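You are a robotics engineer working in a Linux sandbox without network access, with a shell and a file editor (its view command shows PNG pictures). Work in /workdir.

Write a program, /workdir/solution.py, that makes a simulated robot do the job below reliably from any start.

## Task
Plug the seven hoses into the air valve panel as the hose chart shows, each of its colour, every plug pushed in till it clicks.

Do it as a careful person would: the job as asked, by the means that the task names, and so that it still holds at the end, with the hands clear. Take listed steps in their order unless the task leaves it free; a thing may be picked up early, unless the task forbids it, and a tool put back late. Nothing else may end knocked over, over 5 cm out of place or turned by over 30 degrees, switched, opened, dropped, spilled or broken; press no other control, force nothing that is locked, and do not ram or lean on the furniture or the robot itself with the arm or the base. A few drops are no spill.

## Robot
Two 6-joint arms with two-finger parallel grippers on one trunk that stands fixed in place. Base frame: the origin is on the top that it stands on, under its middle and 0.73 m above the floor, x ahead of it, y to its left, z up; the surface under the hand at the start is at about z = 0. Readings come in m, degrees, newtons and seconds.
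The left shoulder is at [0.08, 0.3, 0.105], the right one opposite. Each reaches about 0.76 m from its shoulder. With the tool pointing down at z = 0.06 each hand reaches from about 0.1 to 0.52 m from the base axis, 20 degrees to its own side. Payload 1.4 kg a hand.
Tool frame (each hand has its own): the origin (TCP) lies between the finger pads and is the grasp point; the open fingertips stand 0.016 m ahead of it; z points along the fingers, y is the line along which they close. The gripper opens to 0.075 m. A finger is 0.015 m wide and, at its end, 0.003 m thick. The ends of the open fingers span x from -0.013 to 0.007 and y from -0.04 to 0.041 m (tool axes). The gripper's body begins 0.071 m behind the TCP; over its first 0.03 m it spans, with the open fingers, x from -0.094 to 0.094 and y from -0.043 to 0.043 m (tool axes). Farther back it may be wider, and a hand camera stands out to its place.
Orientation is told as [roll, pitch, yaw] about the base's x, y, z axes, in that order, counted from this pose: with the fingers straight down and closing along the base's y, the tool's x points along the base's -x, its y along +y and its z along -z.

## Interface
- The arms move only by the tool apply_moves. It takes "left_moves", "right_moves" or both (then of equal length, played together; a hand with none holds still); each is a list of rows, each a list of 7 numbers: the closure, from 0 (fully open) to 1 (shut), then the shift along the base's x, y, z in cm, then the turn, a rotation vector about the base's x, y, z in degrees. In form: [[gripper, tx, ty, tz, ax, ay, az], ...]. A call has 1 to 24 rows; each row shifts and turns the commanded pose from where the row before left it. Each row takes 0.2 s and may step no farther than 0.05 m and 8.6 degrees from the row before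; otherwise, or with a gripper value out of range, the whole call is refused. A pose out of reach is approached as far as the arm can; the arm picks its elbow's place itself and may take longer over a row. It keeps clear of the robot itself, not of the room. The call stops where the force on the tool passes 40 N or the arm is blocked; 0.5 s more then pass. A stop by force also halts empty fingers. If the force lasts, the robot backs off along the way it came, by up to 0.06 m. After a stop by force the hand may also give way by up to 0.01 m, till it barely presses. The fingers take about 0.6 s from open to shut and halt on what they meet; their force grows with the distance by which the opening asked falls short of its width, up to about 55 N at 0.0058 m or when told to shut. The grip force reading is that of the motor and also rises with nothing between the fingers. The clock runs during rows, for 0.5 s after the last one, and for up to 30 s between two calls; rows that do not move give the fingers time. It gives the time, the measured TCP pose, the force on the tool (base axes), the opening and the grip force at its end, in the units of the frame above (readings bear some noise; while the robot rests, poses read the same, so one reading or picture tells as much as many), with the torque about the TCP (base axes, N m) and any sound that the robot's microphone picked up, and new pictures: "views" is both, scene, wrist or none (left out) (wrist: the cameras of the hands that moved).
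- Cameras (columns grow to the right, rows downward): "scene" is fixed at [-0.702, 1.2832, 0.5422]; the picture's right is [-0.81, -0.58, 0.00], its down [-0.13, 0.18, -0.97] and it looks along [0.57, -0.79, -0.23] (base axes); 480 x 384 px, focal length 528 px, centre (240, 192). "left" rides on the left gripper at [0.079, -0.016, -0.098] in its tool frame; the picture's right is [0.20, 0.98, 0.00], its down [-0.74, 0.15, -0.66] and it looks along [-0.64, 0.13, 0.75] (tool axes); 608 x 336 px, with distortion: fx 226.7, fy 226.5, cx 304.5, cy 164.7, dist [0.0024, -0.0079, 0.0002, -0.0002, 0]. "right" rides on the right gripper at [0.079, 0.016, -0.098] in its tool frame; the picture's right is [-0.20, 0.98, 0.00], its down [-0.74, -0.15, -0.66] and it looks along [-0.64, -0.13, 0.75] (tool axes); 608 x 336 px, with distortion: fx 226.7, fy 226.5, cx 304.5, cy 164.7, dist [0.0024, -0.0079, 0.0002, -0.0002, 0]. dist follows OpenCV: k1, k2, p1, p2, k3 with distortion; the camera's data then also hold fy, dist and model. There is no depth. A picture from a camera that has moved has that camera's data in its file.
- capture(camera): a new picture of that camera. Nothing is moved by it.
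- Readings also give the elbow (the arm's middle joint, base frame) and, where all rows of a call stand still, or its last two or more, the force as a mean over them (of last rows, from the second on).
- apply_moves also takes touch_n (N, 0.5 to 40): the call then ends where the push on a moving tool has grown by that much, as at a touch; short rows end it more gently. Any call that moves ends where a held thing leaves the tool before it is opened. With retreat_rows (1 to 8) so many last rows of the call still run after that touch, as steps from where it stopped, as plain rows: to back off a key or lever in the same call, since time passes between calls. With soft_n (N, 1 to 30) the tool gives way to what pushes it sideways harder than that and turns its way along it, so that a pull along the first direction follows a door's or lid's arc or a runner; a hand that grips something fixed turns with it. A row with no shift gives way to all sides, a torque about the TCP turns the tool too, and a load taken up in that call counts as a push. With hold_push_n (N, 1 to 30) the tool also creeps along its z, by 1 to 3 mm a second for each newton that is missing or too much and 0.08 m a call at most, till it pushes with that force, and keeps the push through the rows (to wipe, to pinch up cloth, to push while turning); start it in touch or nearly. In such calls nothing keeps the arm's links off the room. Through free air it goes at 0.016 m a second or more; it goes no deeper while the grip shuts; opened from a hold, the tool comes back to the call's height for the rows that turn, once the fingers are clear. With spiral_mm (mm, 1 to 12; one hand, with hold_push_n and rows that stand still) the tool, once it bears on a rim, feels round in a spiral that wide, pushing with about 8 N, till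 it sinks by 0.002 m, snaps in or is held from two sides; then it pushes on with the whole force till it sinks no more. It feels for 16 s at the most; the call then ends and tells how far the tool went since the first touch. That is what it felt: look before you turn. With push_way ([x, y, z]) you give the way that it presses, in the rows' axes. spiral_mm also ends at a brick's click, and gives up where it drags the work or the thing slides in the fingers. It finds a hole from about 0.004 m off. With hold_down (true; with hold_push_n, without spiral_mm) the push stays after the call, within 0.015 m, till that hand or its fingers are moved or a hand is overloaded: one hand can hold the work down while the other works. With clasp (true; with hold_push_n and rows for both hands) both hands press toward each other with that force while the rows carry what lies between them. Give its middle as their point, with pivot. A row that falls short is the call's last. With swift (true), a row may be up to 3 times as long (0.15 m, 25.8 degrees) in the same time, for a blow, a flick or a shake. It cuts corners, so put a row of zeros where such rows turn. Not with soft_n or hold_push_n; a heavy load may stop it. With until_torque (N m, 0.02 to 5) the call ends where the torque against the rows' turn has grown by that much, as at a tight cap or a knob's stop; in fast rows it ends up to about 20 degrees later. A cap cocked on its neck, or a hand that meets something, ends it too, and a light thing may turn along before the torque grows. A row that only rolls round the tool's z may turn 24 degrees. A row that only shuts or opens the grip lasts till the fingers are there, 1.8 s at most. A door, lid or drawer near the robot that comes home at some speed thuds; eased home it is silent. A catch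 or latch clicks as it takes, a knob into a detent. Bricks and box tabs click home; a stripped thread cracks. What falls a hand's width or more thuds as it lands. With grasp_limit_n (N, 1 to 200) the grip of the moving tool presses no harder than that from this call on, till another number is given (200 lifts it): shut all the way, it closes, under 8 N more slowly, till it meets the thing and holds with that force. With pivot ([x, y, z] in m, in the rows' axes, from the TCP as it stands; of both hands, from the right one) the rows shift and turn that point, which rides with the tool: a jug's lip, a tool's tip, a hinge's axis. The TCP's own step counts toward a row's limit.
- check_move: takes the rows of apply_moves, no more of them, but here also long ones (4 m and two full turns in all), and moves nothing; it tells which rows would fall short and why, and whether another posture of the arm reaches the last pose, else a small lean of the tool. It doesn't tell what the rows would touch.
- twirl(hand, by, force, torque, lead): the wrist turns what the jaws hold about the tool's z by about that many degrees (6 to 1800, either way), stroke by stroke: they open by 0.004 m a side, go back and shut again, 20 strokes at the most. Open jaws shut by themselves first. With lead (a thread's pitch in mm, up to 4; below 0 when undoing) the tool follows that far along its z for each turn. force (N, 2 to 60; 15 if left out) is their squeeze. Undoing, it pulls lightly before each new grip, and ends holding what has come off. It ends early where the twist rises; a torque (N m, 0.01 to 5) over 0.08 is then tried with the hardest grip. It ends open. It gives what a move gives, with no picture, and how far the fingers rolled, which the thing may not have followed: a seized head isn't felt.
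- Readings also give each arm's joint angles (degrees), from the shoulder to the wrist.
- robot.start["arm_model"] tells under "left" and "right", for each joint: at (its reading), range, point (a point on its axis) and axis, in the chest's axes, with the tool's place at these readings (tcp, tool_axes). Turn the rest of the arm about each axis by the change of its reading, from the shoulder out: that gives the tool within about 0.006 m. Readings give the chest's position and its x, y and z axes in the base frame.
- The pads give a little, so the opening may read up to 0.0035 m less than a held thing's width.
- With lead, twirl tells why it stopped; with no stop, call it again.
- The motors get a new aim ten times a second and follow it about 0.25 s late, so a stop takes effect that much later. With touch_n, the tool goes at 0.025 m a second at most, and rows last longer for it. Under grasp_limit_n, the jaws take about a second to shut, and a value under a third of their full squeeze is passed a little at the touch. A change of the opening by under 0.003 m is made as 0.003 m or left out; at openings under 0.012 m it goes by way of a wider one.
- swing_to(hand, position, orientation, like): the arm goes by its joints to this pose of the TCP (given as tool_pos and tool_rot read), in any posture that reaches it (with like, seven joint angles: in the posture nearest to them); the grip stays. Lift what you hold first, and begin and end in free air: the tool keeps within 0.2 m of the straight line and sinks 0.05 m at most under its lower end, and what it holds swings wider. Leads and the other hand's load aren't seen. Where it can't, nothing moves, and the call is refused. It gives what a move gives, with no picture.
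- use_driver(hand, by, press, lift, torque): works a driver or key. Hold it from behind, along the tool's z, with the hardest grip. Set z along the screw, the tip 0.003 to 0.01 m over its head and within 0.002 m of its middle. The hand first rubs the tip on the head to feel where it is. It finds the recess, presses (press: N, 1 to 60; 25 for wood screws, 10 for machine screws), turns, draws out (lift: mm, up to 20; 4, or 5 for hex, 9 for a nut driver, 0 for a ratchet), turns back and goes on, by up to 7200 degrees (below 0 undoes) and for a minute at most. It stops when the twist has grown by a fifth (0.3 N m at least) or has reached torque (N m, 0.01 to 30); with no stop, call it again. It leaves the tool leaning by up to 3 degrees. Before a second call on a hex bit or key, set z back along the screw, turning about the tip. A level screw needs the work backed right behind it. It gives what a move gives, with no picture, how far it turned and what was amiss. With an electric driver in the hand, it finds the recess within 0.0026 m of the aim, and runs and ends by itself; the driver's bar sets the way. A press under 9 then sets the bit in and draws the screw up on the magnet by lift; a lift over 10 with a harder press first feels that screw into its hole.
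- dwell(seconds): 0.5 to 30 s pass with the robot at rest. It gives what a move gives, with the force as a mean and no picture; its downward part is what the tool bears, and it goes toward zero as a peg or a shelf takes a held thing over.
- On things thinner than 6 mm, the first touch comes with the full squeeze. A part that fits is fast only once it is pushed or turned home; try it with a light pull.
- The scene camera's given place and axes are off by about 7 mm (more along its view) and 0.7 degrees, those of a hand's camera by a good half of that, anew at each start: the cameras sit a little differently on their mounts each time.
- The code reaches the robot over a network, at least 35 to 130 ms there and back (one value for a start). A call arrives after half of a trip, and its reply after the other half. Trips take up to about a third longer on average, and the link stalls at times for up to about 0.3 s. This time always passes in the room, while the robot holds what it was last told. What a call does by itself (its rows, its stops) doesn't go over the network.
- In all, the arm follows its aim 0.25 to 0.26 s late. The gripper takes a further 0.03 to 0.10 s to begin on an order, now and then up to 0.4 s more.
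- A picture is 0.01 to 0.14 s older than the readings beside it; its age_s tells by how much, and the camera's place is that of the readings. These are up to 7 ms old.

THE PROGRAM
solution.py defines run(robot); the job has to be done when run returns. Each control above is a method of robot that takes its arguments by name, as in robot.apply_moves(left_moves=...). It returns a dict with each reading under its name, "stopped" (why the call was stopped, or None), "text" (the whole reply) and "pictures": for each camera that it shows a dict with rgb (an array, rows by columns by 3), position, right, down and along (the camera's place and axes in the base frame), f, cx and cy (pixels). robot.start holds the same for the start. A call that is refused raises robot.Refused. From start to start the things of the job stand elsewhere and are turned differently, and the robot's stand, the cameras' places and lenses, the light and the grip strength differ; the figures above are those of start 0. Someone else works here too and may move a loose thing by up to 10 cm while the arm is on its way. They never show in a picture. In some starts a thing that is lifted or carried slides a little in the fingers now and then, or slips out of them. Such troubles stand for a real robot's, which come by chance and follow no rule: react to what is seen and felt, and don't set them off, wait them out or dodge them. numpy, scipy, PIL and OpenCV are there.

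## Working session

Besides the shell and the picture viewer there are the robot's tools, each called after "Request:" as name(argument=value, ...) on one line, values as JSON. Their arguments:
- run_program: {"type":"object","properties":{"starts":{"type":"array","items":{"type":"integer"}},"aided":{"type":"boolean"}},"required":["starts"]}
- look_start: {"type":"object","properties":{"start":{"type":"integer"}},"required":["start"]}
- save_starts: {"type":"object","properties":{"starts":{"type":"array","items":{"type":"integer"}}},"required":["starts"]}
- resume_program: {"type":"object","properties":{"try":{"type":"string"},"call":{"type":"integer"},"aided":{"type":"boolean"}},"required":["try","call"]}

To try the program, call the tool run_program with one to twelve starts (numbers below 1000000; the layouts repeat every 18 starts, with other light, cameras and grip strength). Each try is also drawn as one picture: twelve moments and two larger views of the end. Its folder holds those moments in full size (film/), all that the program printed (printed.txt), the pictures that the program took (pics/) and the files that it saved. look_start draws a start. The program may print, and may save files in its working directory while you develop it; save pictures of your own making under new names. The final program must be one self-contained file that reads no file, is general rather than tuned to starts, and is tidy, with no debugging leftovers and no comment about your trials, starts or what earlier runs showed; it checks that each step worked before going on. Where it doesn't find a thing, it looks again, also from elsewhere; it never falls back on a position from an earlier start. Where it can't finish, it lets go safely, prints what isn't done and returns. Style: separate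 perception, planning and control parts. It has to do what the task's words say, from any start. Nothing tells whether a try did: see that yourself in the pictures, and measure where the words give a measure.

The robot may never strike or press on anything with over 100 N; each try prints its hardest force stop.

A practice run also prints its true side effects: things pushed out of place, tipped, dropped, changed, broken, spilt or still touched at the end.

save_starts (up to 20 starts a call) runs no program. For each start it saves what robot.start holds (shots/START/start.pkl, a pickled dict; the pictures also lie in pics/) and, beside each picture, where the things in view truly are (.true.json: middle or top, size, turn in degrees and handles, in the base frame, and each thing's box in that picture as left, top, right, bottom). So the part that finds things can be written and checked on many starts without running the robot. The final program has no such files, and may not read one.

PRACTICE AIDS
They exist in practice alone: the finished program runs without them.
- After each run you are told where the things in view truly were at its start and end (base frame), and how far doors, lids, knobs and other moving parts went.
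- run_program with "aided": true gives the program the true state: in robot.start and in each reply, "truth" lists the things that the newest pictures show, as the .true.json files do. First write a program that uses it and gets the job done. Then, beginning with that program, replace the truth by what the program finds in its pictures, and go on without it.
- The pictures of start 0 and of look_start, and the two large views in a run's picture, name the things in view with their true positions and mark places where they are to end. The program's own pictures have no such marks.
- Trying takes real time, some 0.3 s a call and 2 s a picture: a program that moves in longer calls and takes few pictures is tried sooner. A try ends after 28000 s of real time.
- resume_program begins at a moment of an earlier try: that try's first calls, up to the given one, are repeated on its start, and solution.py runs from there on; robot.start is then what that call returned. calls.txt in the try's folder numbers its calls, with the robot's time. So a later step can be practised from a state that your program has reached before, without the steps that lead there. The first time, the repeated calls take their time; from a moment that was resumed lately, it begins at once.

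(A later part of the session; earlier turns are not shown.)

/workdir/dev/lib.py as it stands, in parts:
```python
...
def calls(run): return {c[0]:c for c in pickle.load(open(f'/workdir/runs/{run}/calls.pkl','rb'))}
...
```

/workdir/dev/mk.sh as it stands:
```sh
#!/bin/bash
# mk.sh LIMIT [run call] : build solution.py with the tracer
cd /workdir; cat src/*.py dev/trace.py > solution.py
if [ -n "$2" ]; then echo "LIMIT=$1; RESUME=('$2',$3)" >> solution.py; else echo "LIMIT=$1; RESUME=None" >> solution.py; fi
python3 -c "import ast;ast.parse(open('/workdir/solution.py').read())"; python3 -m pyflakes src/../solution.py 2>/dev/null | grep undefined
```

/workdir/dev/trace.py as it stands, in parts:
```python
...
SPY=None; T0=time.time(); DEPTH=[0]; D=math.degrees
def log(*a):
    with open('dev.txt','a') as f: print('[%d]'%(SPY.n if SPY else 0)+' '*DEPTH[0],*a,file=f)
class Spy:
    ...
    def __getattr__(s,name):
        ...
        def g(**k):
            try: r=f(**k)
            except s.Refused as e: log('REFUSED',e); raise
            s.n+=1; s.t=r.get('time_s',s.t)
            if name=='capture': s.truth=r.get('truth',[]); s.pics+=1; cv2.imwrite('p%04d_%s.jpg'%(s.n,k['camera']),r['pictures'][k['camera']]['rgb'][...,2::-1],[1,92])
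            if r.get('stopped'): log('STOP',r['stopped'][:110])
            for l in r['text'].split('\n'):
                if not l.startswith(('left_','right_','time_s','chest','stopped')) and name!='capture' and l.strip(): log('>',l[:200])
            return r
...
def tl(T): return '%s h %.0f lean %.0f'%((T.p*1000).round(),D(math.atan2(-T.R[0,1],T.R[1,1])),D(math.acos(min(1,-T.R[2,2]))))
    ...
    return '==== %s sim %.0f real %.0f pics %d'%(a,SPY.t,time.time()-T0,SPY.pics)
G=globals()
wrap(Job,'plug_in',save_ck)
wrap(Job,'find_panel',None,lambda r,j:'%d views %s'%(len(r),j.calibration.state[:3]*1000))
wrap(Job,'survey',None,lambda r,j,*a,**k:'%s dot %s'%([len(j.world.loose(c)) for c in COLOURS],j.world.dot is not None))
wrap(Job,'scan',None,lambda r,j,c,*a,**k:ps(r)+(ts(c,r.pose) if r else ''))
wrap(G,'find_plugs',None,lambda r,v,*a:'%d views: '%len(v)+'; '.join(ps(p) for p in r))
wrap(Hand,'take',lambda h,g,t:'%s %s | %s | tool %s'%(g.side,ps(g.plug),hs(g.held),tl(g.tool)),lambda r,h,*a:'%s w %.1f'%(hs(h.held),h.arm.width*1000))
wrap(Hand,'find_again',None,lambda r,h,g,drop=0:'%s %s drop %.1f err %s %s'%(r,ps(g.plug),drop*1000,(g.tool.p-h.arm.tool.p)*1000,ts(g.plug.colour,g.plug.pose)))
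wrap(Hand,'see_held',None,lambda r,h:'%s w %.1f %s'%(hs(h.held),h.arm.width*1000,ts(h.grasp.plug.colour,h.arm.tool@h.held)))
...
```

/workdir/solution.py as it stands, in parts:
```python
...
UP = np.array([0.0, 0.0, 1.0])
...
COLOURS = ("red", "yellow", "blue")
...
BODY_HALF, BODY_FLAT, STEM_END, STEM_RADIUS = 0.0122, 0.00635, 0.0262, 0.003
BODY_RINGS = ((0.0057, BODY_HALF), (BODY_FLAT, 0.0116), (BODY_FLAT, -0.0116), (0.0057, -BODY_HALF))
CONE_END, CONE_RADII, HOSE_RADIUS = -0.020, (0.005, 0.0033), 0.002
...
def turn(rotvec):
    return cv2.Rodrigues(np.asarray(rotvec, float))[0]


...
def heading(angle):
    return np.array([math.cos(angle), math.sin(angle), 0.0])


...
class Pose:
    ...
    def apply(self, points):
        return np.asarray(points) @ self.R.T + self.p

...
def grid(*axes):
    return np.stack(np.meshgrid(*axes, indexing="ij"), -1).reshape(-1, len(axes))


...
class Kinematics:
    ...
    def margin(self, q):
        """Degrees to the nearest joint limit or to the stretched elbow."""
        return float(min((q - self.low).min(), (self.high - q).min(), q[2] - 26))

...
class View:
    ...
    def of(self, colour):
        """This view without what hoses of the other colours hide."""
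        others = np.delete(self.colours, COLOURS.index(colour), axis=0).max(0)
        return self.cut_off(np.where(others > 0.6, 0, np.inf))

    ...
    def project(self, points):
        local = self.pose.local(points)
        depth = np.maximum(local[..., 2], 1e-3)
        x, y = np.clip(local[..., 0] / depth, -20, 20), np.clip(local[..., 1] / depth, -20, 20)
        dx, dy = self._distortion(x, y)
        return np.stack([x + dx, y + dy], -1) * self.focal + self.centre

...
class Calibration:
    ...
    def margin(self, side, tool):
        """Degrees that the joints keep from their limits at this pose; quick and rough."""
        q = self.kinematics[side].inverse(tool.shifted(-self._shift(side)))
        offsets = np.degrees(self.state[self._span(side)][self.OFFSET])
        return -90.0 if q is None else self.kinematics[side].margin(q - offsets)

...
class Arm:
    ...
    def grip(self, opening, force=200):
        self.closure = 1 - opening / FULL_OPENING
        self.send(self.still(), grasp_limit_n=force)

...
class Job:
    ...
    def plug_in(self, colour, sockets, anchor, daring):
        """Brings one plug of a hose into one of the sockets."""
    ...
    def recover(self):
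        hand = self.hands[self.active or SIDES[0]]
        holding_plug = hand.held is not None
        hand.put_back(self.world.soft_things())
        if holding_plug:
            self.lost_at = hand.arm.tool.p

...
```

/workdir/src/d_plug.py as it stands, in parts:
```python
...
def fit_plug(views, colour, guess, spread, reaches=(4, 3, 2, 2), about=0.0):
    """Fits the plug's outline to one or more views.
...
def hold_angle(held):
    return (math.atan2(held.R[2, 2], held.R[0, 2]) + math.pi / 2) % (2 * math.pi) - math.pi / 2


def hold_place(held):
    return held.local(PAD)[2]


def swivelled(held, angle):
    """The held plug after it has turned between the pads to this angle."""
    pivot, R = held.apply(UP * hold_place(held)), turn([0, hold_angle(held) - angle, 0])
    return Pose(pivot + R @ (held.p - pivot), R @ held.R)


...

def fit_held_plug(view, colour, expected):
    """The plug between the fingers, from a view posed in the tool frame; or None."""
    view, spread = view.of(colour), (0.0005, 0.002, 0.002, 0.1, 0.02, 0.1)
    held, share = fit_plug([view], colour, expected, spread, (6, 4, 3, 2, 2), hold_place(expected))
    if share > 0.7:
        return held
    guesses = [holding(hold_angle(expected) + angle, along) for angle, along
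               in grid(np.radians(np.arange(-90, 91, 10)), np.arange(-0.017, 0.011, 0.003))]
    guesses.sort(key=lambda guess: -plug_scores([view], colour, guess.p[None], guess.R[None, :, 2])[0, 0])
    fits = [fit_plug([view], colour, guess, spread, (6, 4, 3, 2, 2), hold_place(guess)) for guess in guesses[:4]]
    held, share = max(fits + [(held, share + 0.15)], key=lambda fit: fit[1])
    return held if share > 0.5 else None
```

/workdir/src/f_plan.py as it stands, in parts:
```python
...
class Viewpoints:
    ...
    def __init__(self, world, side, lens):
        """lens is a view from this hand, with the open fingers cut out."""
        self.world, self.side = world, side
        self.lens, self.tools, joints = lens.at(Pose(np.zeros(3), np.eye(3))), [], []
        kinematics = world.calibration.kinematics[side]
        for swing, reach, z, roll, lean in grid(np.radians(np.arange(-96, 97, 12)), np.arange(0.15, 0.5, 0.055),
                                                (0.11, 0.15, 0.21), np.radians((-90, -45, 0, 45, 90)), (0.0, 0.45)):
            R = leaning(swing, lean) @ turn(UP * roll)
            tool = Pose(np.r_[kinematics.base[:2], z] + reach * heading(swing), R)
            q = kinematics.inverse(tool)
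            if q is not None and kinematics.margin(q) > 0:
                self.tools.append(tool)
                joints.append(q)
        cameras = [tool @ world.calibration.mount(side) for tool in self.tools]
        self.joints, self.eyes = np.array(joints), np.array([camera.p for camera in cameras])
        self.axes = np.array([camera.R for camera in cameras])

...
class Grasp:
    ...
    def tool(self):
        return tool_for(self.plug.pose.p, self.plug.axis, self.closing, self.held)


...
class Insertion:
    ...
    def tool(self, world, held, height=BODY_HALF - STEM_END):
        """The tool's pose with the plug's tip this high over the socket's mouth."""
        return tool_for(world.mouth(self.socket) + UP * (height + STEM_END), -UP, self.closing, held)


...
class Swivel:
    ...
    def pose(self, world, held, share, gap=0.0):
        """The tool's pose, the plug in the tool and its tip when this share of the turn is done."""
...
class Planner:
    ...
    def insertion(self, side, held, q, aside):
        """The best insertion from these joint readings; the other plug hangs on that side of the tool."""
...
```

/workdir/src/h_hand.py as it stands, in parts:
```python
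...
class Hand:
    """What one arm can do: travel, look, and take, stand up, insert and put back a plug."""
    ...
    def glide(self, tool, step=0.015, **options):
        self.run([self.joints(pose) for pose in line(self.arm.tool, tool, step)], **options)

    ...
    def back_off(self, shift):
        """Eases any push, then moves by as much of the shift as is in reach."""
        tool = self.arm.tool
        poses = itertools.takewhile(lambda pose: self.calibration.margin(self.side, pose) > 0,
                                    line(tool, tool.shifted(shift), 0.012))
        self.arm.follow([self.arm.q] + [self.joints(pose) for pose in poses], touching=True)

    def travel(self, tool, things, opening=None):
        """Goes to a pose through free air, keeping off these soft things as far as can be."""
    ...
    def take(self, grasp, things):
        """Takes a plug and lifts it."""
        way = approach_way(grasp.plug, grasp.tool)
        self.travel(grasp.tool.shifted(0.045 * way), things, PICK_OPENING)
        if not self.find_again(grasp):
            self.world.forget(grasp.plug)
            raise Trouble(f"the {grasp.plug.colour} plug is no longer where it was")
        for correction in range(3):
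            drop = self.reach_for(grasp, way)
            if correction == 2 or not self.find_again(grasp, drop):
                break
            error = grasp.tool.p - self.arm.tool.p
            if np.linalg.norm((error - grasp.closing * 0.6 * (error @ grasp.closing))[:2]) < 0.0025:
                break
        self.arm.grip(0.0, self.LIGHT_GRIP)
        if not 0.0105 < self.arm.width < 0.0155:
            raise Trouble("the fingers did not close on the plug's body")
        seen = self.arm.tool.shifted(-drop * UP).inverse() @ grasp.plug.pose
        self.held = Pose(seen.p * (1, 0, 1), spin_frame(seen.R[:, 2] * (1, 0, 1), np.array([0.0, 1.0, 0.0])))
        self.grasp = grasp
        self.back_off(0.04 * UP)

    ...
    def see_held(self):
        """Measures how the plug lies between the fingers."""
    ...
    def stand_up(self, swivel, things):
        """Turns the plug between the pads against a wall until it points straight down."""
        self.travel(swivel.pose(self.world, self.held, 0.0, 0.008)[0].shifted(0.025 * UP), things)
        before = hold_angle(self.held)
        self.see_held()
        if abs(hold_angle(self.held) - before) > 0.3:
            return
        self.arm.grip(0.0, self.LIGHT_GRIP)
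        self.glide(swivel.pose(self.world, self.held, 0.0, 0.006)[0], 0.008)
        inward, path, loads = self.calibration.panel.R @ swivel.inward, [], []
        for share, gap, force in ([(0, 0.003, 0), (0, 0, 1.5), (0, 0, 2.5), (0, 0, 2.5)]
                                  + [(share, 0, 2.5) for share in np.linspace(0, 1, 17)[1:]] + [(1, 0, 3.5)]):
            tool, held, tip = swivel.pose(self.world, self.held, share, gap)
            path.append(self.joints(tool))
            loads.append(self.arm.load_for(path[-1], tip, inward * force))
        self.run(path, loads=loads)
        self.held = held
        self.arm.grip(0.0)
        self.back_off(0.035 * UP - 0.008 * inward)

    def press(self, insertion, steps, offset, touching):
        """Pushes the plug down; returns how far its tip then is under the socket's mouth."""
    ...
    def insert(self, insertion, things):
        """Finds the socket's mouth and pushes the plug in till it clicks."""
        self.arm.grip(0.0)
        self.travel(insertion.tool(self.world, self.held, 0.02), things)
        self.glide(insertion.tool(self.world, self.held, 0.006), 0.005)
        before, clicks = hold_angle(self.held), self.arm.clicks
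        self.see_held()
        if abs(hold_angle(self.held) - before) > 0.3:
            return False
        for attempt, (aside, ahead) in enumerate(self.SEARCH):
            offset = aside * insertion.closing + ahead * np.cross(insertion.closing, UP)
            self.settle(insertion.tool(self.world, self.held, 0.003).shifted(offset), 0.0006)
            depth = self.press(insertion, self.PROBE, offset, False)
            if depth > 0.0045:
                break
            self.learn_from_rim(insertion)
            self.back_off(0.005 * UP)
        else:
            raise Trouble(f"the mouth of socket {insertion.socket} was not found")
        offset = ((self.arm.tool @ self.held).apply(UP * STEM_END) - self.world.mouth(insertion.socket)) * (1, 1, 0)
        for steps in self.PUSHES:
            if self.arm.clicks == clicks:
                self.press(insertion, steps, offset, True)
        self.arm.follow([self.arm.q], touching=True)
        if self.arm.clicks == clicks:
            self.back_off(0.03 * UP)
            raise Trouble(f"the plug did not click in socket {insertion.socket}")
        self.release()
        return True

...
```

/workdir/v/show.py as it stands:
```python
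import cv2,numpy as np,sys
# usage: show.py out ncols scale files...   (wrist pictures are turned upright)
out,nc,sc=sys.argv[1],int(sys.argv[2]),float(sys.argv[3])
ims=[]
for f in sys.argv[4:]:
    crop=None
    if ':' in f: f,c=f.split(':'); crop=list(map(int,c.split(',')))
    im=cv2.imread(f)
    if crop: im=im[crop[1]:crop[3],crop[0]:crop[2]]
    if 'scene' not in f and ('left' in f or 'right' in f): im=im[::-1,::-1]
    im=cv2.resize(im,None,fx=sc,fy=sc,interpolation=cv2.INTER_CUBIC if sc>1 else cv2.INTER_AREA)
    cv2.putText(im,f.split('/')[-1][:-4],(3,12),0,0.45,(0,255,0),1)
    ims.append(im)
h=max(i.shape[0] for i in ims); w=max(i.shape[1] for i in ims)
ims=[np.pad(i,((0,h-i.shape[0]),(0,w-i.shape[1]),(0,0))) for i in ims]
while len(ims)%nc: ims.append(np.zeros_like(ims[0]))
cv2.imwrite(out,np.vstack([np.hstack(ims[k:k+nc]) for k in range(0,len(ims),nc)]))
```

```bash
cd /workdir; cat runs/022_start2/dev.txt; ls runs/022_start2
```

```text
[1]   > left joints allow a turn about the tool's z of: [120.0, -120.0]
[3]   > left joints allow a turn about the tool's z of: [130.0, -130.0]
[4]   > right joints allow a turn about the tool's z of: [120.0, -120.0]
[6]   > right joints allow a turn about the tool's z of: [130.0, -130.0]
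[6] find_panel -> 2 views [368.7  19.8  -1.5] (18.4s)
[7]    > left joints allow a turn about the tool's z of: [210.0, -30.0]
[7]  travel -> left [368. 235. 110.] h 78 lean 0 F [-2.6  1.  -1.7] (5.2s)
[9]    > left joints allow a turn about the tool's z of: [210.0, -30.0]
[9]  travel -> left [ 110. -177.  110.] h 6 lean 26 F [-0.7  4.1 -0.1] (6.4s)
[11]    > left joints allow a turn about the tool's z of: [210.0, -30.0]
[11]  travel -> left [174. -52. 110.] h 18 lean 0 F [-1.6  3.1 -1.2] (3.2s)
[12] survey -> [4, 4, 6] dot True (23.4s)
[12] plug_in ==== ('red', [12, 14], None, 0.0) sim 25 real 43 pics 5
[12]  take left red [424. 270.   6.] ax[-1.3 -9.9  0.1] sc 1.00 | p[-10.8   0.   12.4] phi 170 along -11.0 | tool [425. 283.  17.] h -97 lean 11
[13]     > left joints allow a turn about the tool's z of: [30.0, -210.0]
[14]     > left joints allow a turn about the tool's z of: [20.0, -220.0]
[14]   travel -> left [425. 283.  62.] h -97 lean 11 F [ 3.6 -0.6  1.1] (8.8s)
[15]   find_again -> True red [422. 271.   6.] ax[-1.3 -9.9  0.2] sc 1.00 drop 0.0 err [ -2.6   2.  -44.5]  (1.6s)
[16]     > left joints allow a turn about the tool's z of: [20.0, -220.0]
[17]   STOP stopped in row 6 (left hand): the force on the tool changed by as much as was asked; the commanded pose now li
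[17]   > left joints allow a turn about the tool's z of: [20.0, -220.0]
[18]   find_again -> True red [421. 271.   6.] ax[-1.5 -9.9  0.1] sc 1.00 drop 0.3 err [-1.1  0.4 -2. ]  (1.8s)
[19]   > left joints allow a turn about the tool's z of: [20.0, -220.0]
[20]   > left joints allow a turn about the tool's z of: [20.0, -220.0]
[20]  take -> p[-9.5  0.  13.9] phi 170 along -10.0 w 12.6 (24.7s)
[20]  stand_up [ 80. 144.] sense 1 slope 25 end 80
[21]     > left joints allow a turn about the tool's z of: [50.0, -190.0]
[21]   travel -> left [445. 204.  67.] h -89 lean 15 F [-4.1  2.3 -1.7] (5.0s)
[22]   see_held -> p[-1.9  1.5 15.8] phi 103 along -5.7 w 12.6  (1.8s)
[22]  insert 12 [389.  -2.  68.] h -144 lean 13
[23]   > left joints allow a turn about the tool's z of: [50.0, -190.0]
[24]     > left joints allow a turn about the tool's z of: [20.0, -20.0]
[24]   travel -> left [389.  -2. 102.] h -144 lean 13 F [-3.4  4.9 -1.2] (7.2s)
[25]     > left joints allow a turn about the tool's z of: [20.0, -40.0]
[26]   see_held -> p[-2.1  2.5 14.7] phi 101 along -4.7 w 11.8  (1.8s)
[27]     > left joints allow a turn about the tool's z of: [10.0, -20.0]
[28]     > left joints allow a turn about the tool's z of: [10.0, -30.0]
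[29]     > left joints allow a turn about the tool's z of: [20.0, -30.0]
[30]     > left joints allow a turn about the tool's z of: [20.0, -30.0]
[30]   press from [ 0.8 -2.   2.5]
[31]    > left joints allow a turn about the tool's z of: [10.0, -50.0]
[31]   press -> tip [ -4.5   3.7 -18.5] F [ 0.  -0.2  0.6] w 11.8 (5.3s)
[31]   press from [ -4.5   3.7 -18.5]
[32]    > left joints allow a turn about the tool's z of: [10.0, -90.0]
[32]   press -> tip [ -8.7   2.7 -24.2] F [ 2.2 -1.9 18. ] w 11.8 (3.8s)
[32]   press from [ -8.7   2.7 -24.2]
[33]    > left joints allow a turn about the tool's z of: [10.0, -220.0]
[33]   press -> tip [-11.2   4.4 -27.3] F [ 0.  -1.6 24.3] w 11.8 (2.4s)
[34]   > left joints allow a turn about the tool's z of: [10.0, -80.0]
[35]   > left joints allow a turn about the tool's z of: [10.0, -20.0]
[35]   TROUBLE insert the plug did not click in socket 12
[35] put_back 
[36]    > left joints allow a turn about the tool's z of: [20.0, -220.0]
[36]  travel -> left [422. 284.  56.] h -98 lean 11 F [0.5 0.4 1.1] (7.1s)
[37]  STOP stopped in row 12 (left hand): the force on the tool changed by as much as was asked; the commanded pose now l
[37]  > left joints allow a turn about the tool's z of: [20.0, -220.0]
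[38]  > left joints allow a turn about the tool's z of: [20.0, -220.0]
[39]  > left joints allow a turn about the tool's z of: [20.0, -220.0]
[39] plug_in ==== ('red', [12, 14], None, 0.4) sim 73 real 133 pics 9
[40]     > left joints allow a turn about the tool's z of: [30.0, -210.0]
[40]   travel -> left [422. 377. 110.] h -78 lean 0 F [-3.9  0.1 -1.7] 
[41]  survey -> [4, 4, 6] dot True (3.2s)
[41]  take left red [538. 205.   6.] ax[-1.1 -9.9  0. ] sc 0.99 | p[10.8  0.  12.4] phi 10 along -11.0 | tool [538. 218.  17.] h 84 lean 12
[42]     > left joints allow a turn about the tool's z of: [50.0, -30.0]
[43]     > left joints allow a turn about the tool's z of: [50.0, -30.0]
[43]   travel -> left [538. 218.  62.] h 84 lean 12 F [-5.6  1.1 -0.7] (6.5s)
[44]   find_again -> True red [537. 201.   6.] ax[ -0.7 -10.    0.1] sc 0.99 drop 0.0 err [ -5.5  -6.  -43.7]  
[45]     > left joints allow a turn about the tool's z of: [210.0, -30.0]
[46]   STOP stopped in row 3 (left hand): the force on the tool changed by as much as was asked; the commanded pose now li
[46]   > left joints allow a turn about the tool's z of: [210.0, -30.0]
[47]   find_again -> True red [537. 202.   6.] ax[ -0.6 -10.    0.1] sc 0.99 drop -1.5 err [ 5.  -0.5 -0.9]  
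[48]   > left joints allow a turn about the tool's z of: [210.0, -30.0]
[49]   > left joints allow a turn about the tool's z of: [60.0, -30.0]
[49]  take -> p[10.5 -0.  15.3] phi 10 along -11.2 w 12.6 (18.4s)
[49]  stand_up [ -3. 162.] sense -1 slope 25 end 80
[50]     > left joints allow a turn about the tool's z of: [230.0, -10.0]
[50]   travel -> left [362. 222.  68.] h 91 lean 15 F [0.6 0.2 1.1] (6.6s)
[51]   see_held -> p[10.4  0.4 14.7] phi 11 along -11.0 w 12.6  (1.8s)
[52]   > left joints allow a turn about the tool's z of: [230.0, -10.0]
[53]     > left joints allow a turn about the tool's z of: [230.0, -10.0]
[54]    > left joints allow a turn about the tool's z of: [230.0, -10.0]
[55]   > left joints allow a turn about the tool's z of: [230.0, -10.0]
[56]   > left joints allow a turn about the tool's z of: [230.0, -10.0]
[56]  insert 12 [389.  -1.  75.] h -17 lean 10
[57]   > left joints allow a turn about the tool's z of: [230.0, -10.0]
[58]     > left joints allow a turn about the tool's z of: [150.0, -90.0]
[59]     > left joints allow a turn about the tool's z of: [140.0, -100.0]
[59]   travel -> left [389.  -1. 109.] h -17 lean 10 F [ 0.1 -0.1  0.9] (24.7s)
[60]     > left joints allow a turn about the tool's z of: [140.0, -100.0]
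[61]   see_held -> p[-2.9  0.5 22. ] phi 87 along -11.3 w 11.7  
[61]     TROUBLE joints a pose is out of reach
[61] put_back 
[62]    > left joints allow a turn about the tool's z of: [30.0, -30.0]
[63]    > left joints allow a turn about the tool's z of: [210.0, -30.0]
[63]  travel -> left [536. 215.  56.] h 87 lean 13 F [0.4 0.6 0.6] (21.9s)
[64]  STOP stopped in row 10 (left hand): the force on the tool changed by as much as was asked; the commanded pose now l
[64]  > left joints allow a turn about the tool's z of: [210.0, -30.0]
[65]  > left joints allow a turn about the tool's z of: [210.0, -30.0]
[66]  > left joints allow a turn about the tool's z of: [30.0, -30.0]
[66] stopped by harness
[66] END sim 127 real 266 pics 14
calls.txt
ck_12.pkl
ck_39.pkl
ck_66.pkl
dev.txt
film
film.png
lens.pkl
p0002_left.jpg
p0005_right.jpg
p0008_left.jpg
p0010_left.jpg
p0012_left.jpg
p0015_left.jpg
p0018_left.jpg
p0022_left.jpg
p0026_left.jpg
p0041_left.jpg
p0044_left.jpg
p0047_left.jpg
p0051_left.jpg
p0061_left.jpg
pics
printed.txt
solution.py
```

```bash
cd /workdir; sed -i "s/'chest','stopped'))/'chest','stopped','left joints','right joints'))/" dev/trace.py; cat > v/p.sh <<'E'
#!/bin/bash
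# p.sh run ncols scale crop calls... 
r=$(ls -d /workdir/runs/$1* | head -1); nc=$2; sc=$3; crop=$4; shift 4; f=""
for n in "$@"; do p=$(ls $r/p$(printf %04d $n)_*.jpg); if [ "$crop" = "-" ]; then f="$f $p"; else f="$f $p:$crop"; fi; done
python3 /workdir/v/show.py /workdir/v/a.png $nc $sc $f
E
chmod +x v/p.sh; v/p.sh 022 4 2 200,60,400,270 15 18 22 26 44 47 51 61
```

```text
(no output)
```

View /workdir/v/a.png

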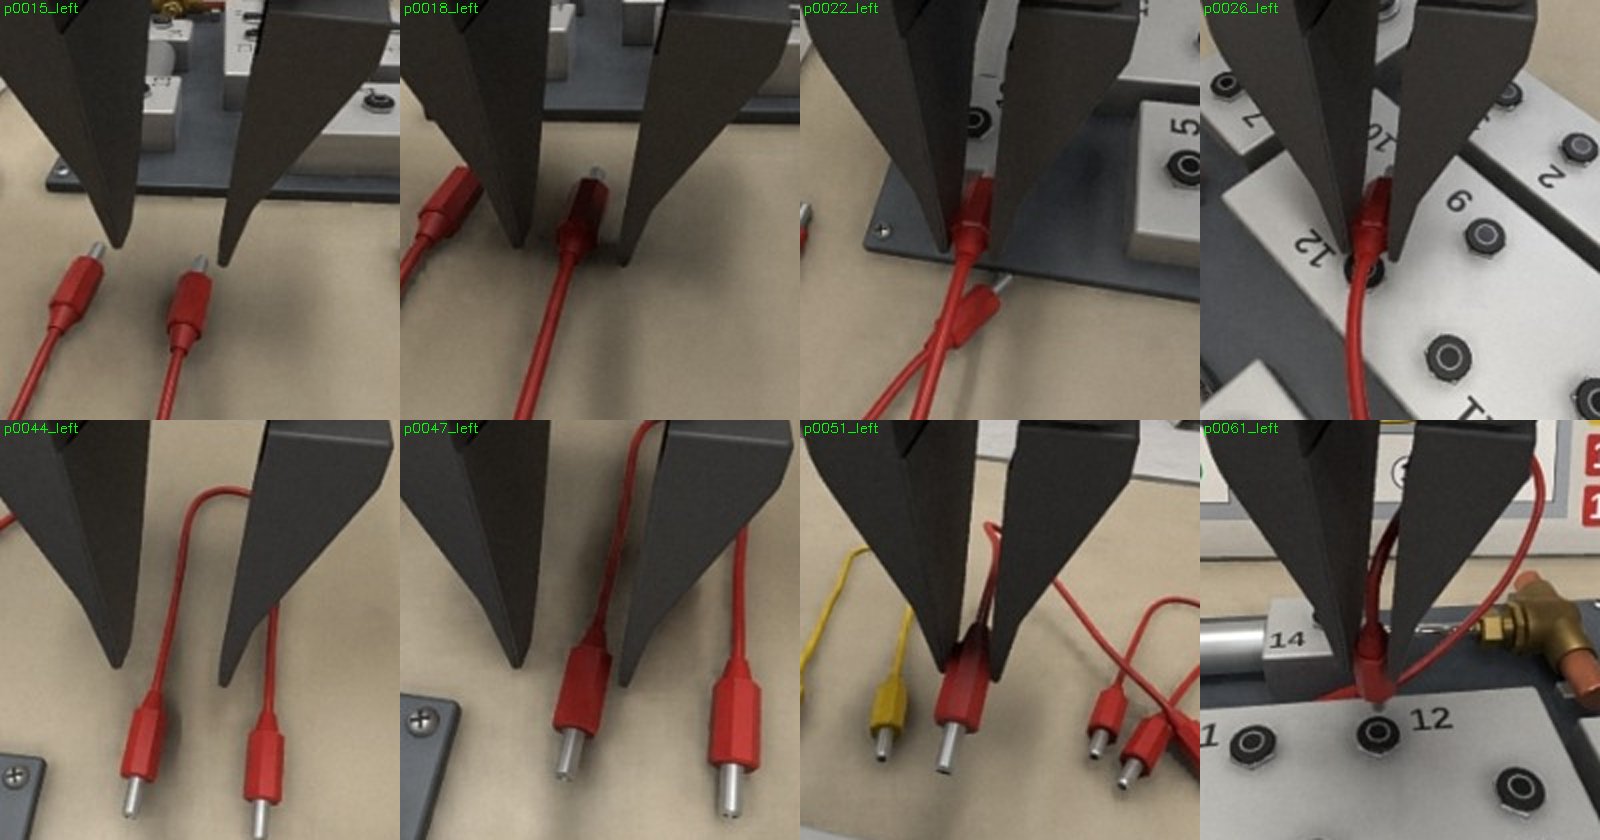

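```bash
cd /workdir; P=runs/017_start2/pics; python3 v/show.py v/a.png 4 7 $P/067_left.png:290,95,340,165 $P/074_left.png:290,95,340,165 $P/082_left.png:290,95,340,165 $P/090_left.png:290,95,340,165 $P/106_left.png:290,95,340,165 $P/119_left.png:290,95,340,165 $P/130_left.png:290,95,340,165 runs/022_start2/p0061_left.jpg:290,95,340,165
```

```text
(no output)
```

View /workdir/v/a.png

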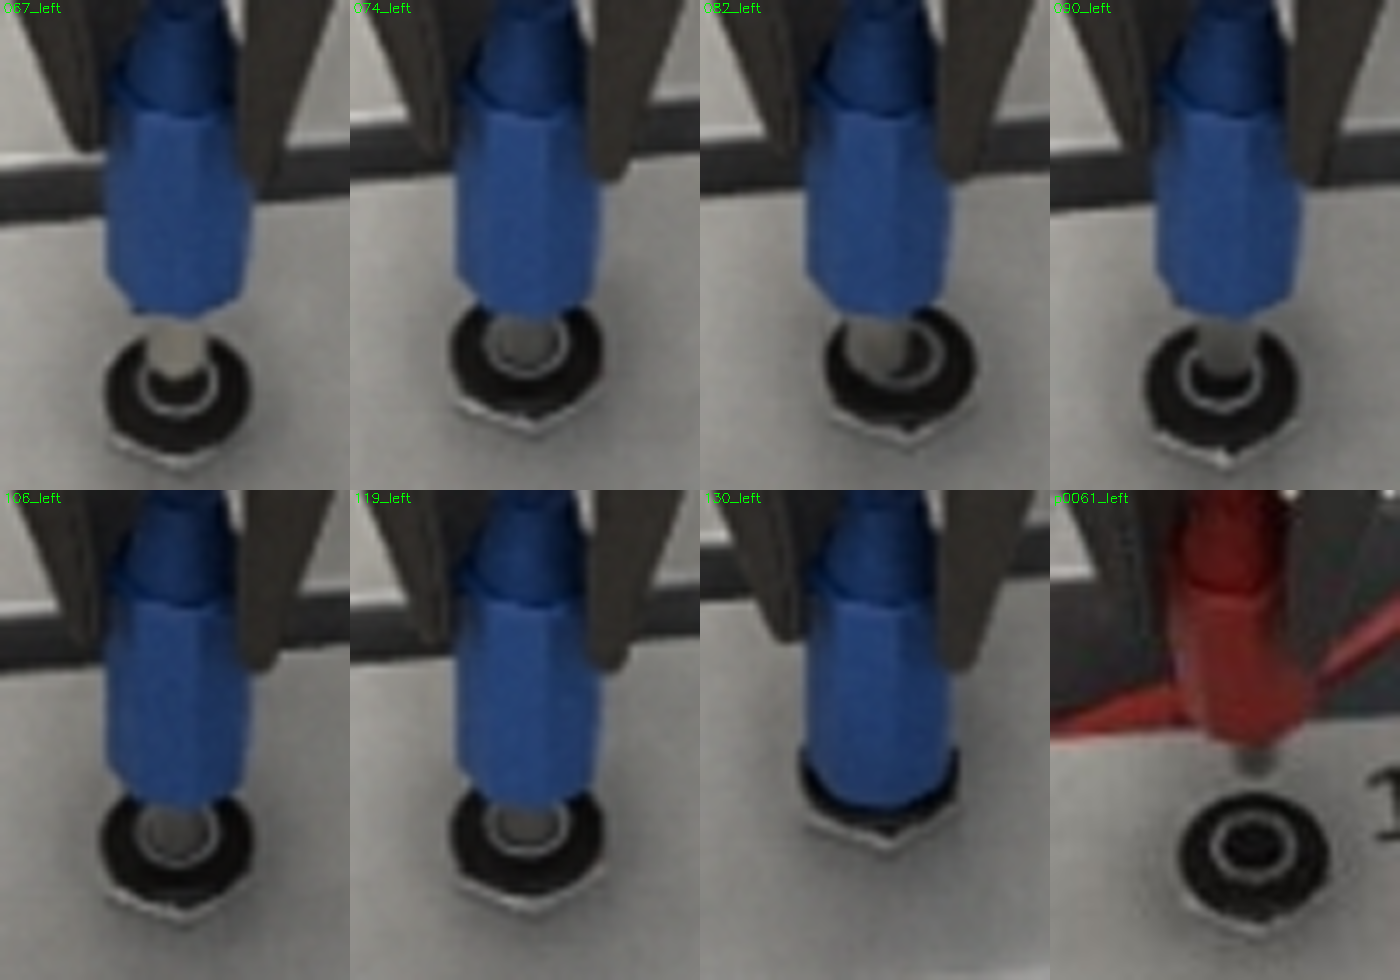

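```bash
cd /workdir; python3 - <<'E'
d=open('src/d_plug.py').read()
a=d.index('def fit_held_plug')
d=d[:a]+'''def coverage(view, colour, pose):
    """How many pixels within the plug's outline have its colour, and how many have not."""
    ring = np.array([heading(a) for a in np.radians(np.arange(30, 390, 60))]) / math.cos(math.pi / 6)
    mask = np.zeros(view.grey.shape, np.uint8)
    for rings in (BODY_RINGS, ((0.0045, -BODY_HALF), (0.003, CONE_END)), ((HOSE_RADIUS, CONE_END), (HOSE_RADIUS, -0.03))):
        pixels = view.project(pose.apply(np.vstack([ring * radius + UP * z for radius, z in rings])))
        cv2.fillConvexPoly(mask, cv2.convexHull(np.rint(16 * pixels).astype(np.int32)), 1, shift=4)
    x, y, width, height = cv2.boundingRect(mask)
    box = np.s_[y:y + height, x:x + width]
    coloured = view.colours[COLOURS.index(colour)][box][(mask[box] > 0) & (view.horizon[box] > 0)]
    return coloured.sum(), (1 - coloured).sum()


def fit_held_plug(view, colour, expected):
    """The plug between the fingers, from a view posed in the tool frame; or None."""
    view, best = view.of(colour), (-np.inf, None, 0.0)
    for angle, along, across in grid(np.arange(-0.6, 0.61, 0.1), np.arange(-4, 5) * 0.002, (-0.003, 0.0, 0.003)):
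        guess = swivelled(expected, hold_angle(expected) + angle) @ Pose(np.array([0, across, along]), np.eye(3))
        hits, misses = coverage(view, colour, guess)
        score = hits - 1.5 * misses - 6 * ((angle / 0.2) ** 2 + (along / 0.003) ** 2 + (across / 0.0015) ** 2)
        if score > best[0]:
            best = (score, guess, hits / (hits + misses + 20))
    _, guess, share = best
    if share < 0.6:
        return None
    return fit_plug([view], colour, guess, (0.0005, 0.001, 0.002, 0.1, 0.02, 0.1), (3, 2, 2), hold_place(guess))[0]
'''
open('src/d_plug.py','w').write(d)
s=open('src/h_hand.py').read()
s=s.replace('''        self.arm.grip(0.0, self.LIGHT_GRIP)
        if not 0.0105 < self.arm.width < 0.0155:''','''        self.arm.grip(0.0)
        if not 0.0105 < self.arm.width < 0.0155:''')
s=s.replace('''        self.back_off(0.035 * UP - 0.008 * inward)
''','''        self.back_off(0.035 * UP - 0.008 * inward)
        self.see_held()
''')
s=s.replace('''        self.arm.grip(0.0)
        self.travel(insertion.tool(self.world, self.held, 0.02), things)''','''        self.travel(insertion.tool(self.world, self.held, 0.02), things)''')
s=s.replace('''        before, clicks = hold_angle(self.held), self.arm.clicks
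        self.see_held()
        if abs(hold_angle(self.held) - before) > 0.3:
            return False
''','''        self.see_held()
        if min(self.calibration.margin(self.side, insertion.tool(self.world, self.held, height))
               for height in (0.006, -0.014)) < 1:
            self.back_off(0.02 * UP)
            return False
        clicks = self.arm.clicks
''')
open('src/h_hand.py','w').write(s)
s=open('src/f_plan.py').read()
s=s.replace('''grid(np.radians(np.arange(-96, 97, 12)), np.arange(0.15, 0.5, 0.055),
                                                (0.11''','''grid(kinematics.sign * np.radians(np.arange(-78, 91, 12)),
                                                np.arange(0.15, 0.5, 0.055), (0.11''')
open('src/f_plan.py','w').write(s)
t=open('dev/trace.py').read()
t=t.replace("G=globals()\n","""G=globals()
_fhp=fit_held_plug
def fit_held_plug(view,colour,expected):
    h=JOB[0].hands[JOB[0].active]; v=copy.copy(view); v.grey=v.colours=None; v.horizon=v.horizon>0
    with open('held.pkl','ab') as f: pickle.dump((SPY.n,h.side,v,colour,expected,h.arm.tool,SPY.truth,h.arm.width),f)
    return _fhp(view,colour,expected)
JOB=[None]
""").replace("    vp={s:h","    JOB[0]=job; vp={s:h")
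open('dev/trace.py','w').write(t)
E
cat > dev/e_lean.py <<'E'
CHART=(("blue",1,4),("yellow",7,8),("blue",3,6),("yellow",5,10),("blue",2,9))
_su=Hand.stand_up
def su(h,s,t):
    _su(h,s,t)
    if abs(hold_angle(h.held)-s.angle)<0.5:
        T=h.arm.tool; P=Pose(T.p+UP*0.01,T.R@turn([0,-0.3,0]))
        try: h.glide(P); log('LEANED',tl(h.arm.tool)); h.see_held()
        except Trouble: pass
Hand.stand_up=su
Job.connect=lambda j,c,s:(setattr(j,'lost_at',None),_one(j,c,s))
def _one(j,c,s):
    try: j.plug_in(c,list(s),None,0.0)
    except Trouble as e: j.recover()
E
dev/mk.sh 3; cat dev/e_lean.py >> solution.py
```

```text
(no output)
```

Request:
run_program(starts=[2,0,10,16], aided=true)

```text
start 2: the program ran to its end; ended at 206 s after 125 calls; force stops 0; side effects: ap blue hose0 is still touched; picture: runs/023_start2/film.png
truly, at the start (base frame, m): blue air hose middle [0.168, 0.238, 0.003]; blue hose plug middle [0.15, 0.158, 0.006], turned 160.0 degrees; blue hose plug middle [0.195, 0.161, 0.006], turned 164.0 degrees; blue air hose middle [0.213, -0.31, 0.003]; blue hose plug middle [0.209, -0.228, 0.006], turned 150.0 degrees; blue hose plug middle [0.253, -0.239, 0.006], turned 138.0 degrees; blue air hose middle [0.33, -0.332, 0.003]; blue hose plug middle [0.309, -0.253, 0.006], turned 162.0 degrees; blue hose plug middle [0.354, -0.254, 0.006], turned 150.0 degrees; yellow air hose middle [0.277, 0.346, 0.003]; yellow hose plug middle [0.281, 0.24, 0.006], turned 162.0 degrees; yellow hose plug middle [0.324, 0.251, 0.006], turned 170.0 degrees; yellow air hose middle [0.393, -0.353, 0.003]; yellow hose plug middle [0.399, -0.247, 0.006], turned 136.0 degrees; yellow hose plug middle [0.442, -0.259, 0.006], turned 138.0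 degrees; red air hose middle [0.456, 0.354, 0.003]
truly, at the end (base frame, m): blue air hose middle [0.132, 0.241, 0.028]; blue hose plug middle [0.192, 0.186, 0.009], turned 43.0 degrees; blue hose plug middle [0.192, 0.209, 0.007], turned 39.0 degrees; blue air hose middle [0.213, -0.31, 0.003]; blue hose plug middle [0.209, -0.228, 0.006], turned 150.0 degrees; blue hose plug middle [0.253, -0.239, 0.006], turned 138.0 degrees; blue air hose middle [0.346, -0.322, 0.005]; blue hose plug middle [0.306, -0.256, 0.008], turned -18.0 degrees; blue hose plug middle [0.357, -0.235, 0.006], turned 127.0 degrees; yellow air hose middle [0.277, 0.346, 0.003]; yellow hose plug middle [0.281, 0.24, 0.006], turned 162.0 degrees; yellow hose plug middle [0.324, 0.251, 0.006], turned 170.0 degrees; yellow air hose middle [0.331, -0.16, 0.031]; yellow hose plug middle [0.375, -0.115, 0.049], turned -163.0 degrees; yellow hose plug middle [0.446, -0.203, 0.006], turned 76.0 degrees; red air hose middle [0.456, 0.354, 0.003]

start 0: the program ran to its end; ended at 121 s after 69 calls; force stops 0; side effects: none; picture: runs/023_start0/film.png
truly, at the start (base frame, m): blue air hose middle [0.094, 0.084, 0.003]; blue hose plug middle [0.195, -0.242, 0.006], turned 134.0 degrees; blue air hose middle [0.329, -0.396, 0.003]; blue hose plug middle [0.317, -0.315, 0.006], turned 156.0 degrees; blue hose plug middle [0.362, -0.321, 0.006], turned 143.0 degrees; yellow air hose middle [0.369, 0.246, 0.003]; yellow hose plug middle [0.312, 0.156, 0.006], turned 0.0 degrees; yellow hose plug middle [0.355, 0.14, 0.006], turned 131.0 degrees; yellow air hose middle [0.431, -0.45, 0.003]; yellow hose plug middle [0.429, -0.344, 0.006], turned 141.0 degrees; yellow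 hose plug middle [0.473, -0.352, 0.006], turned 143.0 degrees; red air hose middle [0.417, 0.275, 0.017]; red hose plug middle [0.391, 0.189, 0.008], turned -17.0 degrees; red hose plug middle [0.447, 0.19, 0.007], turned 15.0 degrees; red air hose middle [0.489, 0.297, 0.003]; red hose plug middle [0.496, 0.206, 0.006], turned 174.0 degrees
truly, at the end (base frame, m): blue air hose middle [0.094, 0.084, 0.003]; blue air hose middle [0.15, -0.311, 0.003]; blue hose plug middle [0.151, -0.229, 0.006], turned 147.0 degrees; blue hose plug middle [0.195, -0.242, 0.006], turned 134.0 degrees; blue air hose middle [0.363, -0.412, 0.004]; blue hose plug middle [0.312, -0.345, 0.006], turned -169.0 degrees; blue hose plug middle [0.356, -0.334, 0.007], turned -69.0 degrees; yellow air hose middle [0.369, 0.246, 0.003]; yellow hose plug middle [0.312, 0.156, 0.006], turned 0.0 degrees; yellow hose plug middle [0.355, 0.14, 0.006], turned 131.0 degrees; yellow air hose middle [0.431, -0.433, 0.005]; yellow hose plug middle [0.422, -0.332, 0.01], turned -55.0 degrees; yellow hose plug middle [0.505, -0.343, 0.006], turned 7.0 degrees; red air hose middle [0.417, 0.275, 0.017]; red hose plug middle [0.391, 0.189, 0.008], turned -17.0 degrees; red hose plug middle [0.447, 0.19, 0.007], turned 15.0 degrees

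start 10: the program ran to its end; ended at 165 s after 99 calls; force stops 0; side effects: none; picture: runs/023_start10/film.png
truly, at the start (base frame, m): blue hose plug middle [0.14, -0.136, 0.006], turned -174.0 degrees; blue hose plug middle [0.18, -0.114, 0.006], turned -170.0 degrees; blue air hose middle [0.241, -0.576, 0.003]; blue hose plug middle [0.18, -0.521, 0.006], turned 160.0 degrees; blue hose plug middle [0.218, -0.497, 0.006], turned 163.0 degrees; blue air hose middle [0.271, -0.606, 0.005]; blue hose plug middle [0.266, -0.524, 0.007], turned 172.0 degrees; blue hose plug middle [0.309, -0.534, 0.007], turned 167.0 degrees; yellow air hose middle [0.32, 0.073, 0.003]; yellow hose plug middle [0.3, -0.032, 0.006], turned 150.0 degrees; yellow hose plug middle [0.345, -0.031, 0.006], turned 158.0 degrees; yellow air hose middle [0.375, -0.612, 0.003]; yellow hose plug middle [0.344, -0.51, 0.006], turned 157.0 degrees; yellow hose plug middle [0.389, -0.506, 0.006], turned 159.0 degrees; red air hose middle [0.441, 0.079, 0.003]; red hose plug middle [0.439, -0.013, 0.006], turned 143.0 degrees
truly, at the end (base frame, m): blue air hose middle [0.125, -0.057, 0.007]; blue hose plug middle [0.183, -0.104, 0.006], turned -126.0 degrees; blue hose plug middle [0.177, -0.114, 0.02], turned -171.0 degrees; blue air hose middle [0.248, -0.568, 0.016]; blue hose plug middle [0.24, -0.491, 0.007], turned -5.0 degrees; blue hose plug middle [0.227, -0.498, 0.012], turned -12.0 degrees; blue air hose middle [0.278, -0.608, 0.003]; blue hose plug middle [0.276, -0.528, 0.006], turned 138.0 degrees; blue hose plug middle [0.312, -0.534, 0.006], turned 122.0 degrees; yellow air hose middle [0.32, 0.073, 0.003]; yellow hose plug middle [0.3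, -0.032, 0.006], turned 150.0 degrees; yellow hose plug middle [0.345, -0.031, 0.006], turned 158.0 degrees; yellow air hose middle [0.438, -0.457, 0.07]; yellow hose plug middle [0.34, -0.463, 0.009], turned 67.0 degrees; yellow hose plug middle [0.376, -0.415, 0.049], turned -9.0 degrees; red air hose middle [0.441, 0.079, 0.003]

start 16: the program ran to its end; ended at 169 s after 91 calls; force stops 0; side effects: none; picture: runs/023_start16/film.png
truly, at the start (base frame, m): blue air hose middle [0.06, 0.544, 0.003]; blue hose plug middle [0.078, 0.464, 0.006], turned -174.0 degrees; blue hose plug middle [0.117, 0.486, 0.006], turned -171.0 degrees; blue air hose middle [0.228, -0.032, 0.004]; blue hose plug middle [0.161, 0.015, 0.007], turned 39.0 degrees; blue hose plug middle [0.196, 0.043, 0.007], turned 39.0 degrees; blue air hose middle [0.242, -0.03, 0.006]; blue hose plug middle [0.263, 0.05, 0.007], turned -130.0 degrees; blue hose plug middle [0.299, 0.027, 0.007], turned 136.0 degrees; yellow air hose middle [0.294, 0.656, 0.003]; yellow hose plug middle [0.278, 0.55, 0.006], turned 152.0 degrees; yellow hose plug middle [0.323, 0.553, 0.006], turned 160.0 degrees; yellow air hose middle [0.371, -0.1, 0.003]; yellow hose plug middle [0.34, 0.002, 0.006], turned 157.0 degrees; yellow hose plug middle [0.385, 0.006, 0.006], turned 159.0 degrees; red air hose middle [0.402, 0.631, 0.003]
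truly, at the end (base frame, m): blue air hose middle [0.069, 0.542, 0.003]; blue hose plug middle [0.112, 0.474, 0.006], turned -167.0 degrees; blue hose plug middle [0.127, 0.489, 0.006], turned -10.0 degrees; blue air hose middle [0.263, 0.075, 0.007]; blue hose plug middle [0.196, 0.03, 0.007], turned 107.0 degrees; blue hose plug middle [0.179, 0.07, 0.007], turned 98.0 degrees; blue air hose middle [0.26, -0.004, 0.009]; blue hose plug middle [0.274, 0.036, 0.009], turned -129.0 degrees; blue hose plug middle [0.286, 0.073, 0.009], turned 150.0 degrees; yellow air hose middle [0.294, 0.656, 0.003]; yellow hose plug middle [0.278, 0.55, 0.006], turned 152.0 degrees; yellow air hose middle [0.398, -0.075, 0.006]; yellow hose plug middle [0.333, 0.008, 0.01], turned -29.0 degrees; yellow hose plug middle [0.429, 0.039, 0.006], turned 44.0 degrees; red air hose middle [0.402, 0.631, 0.003]; red hose plug middle [0.408, 0.539, 0.006], turned 148.0 degrees
```

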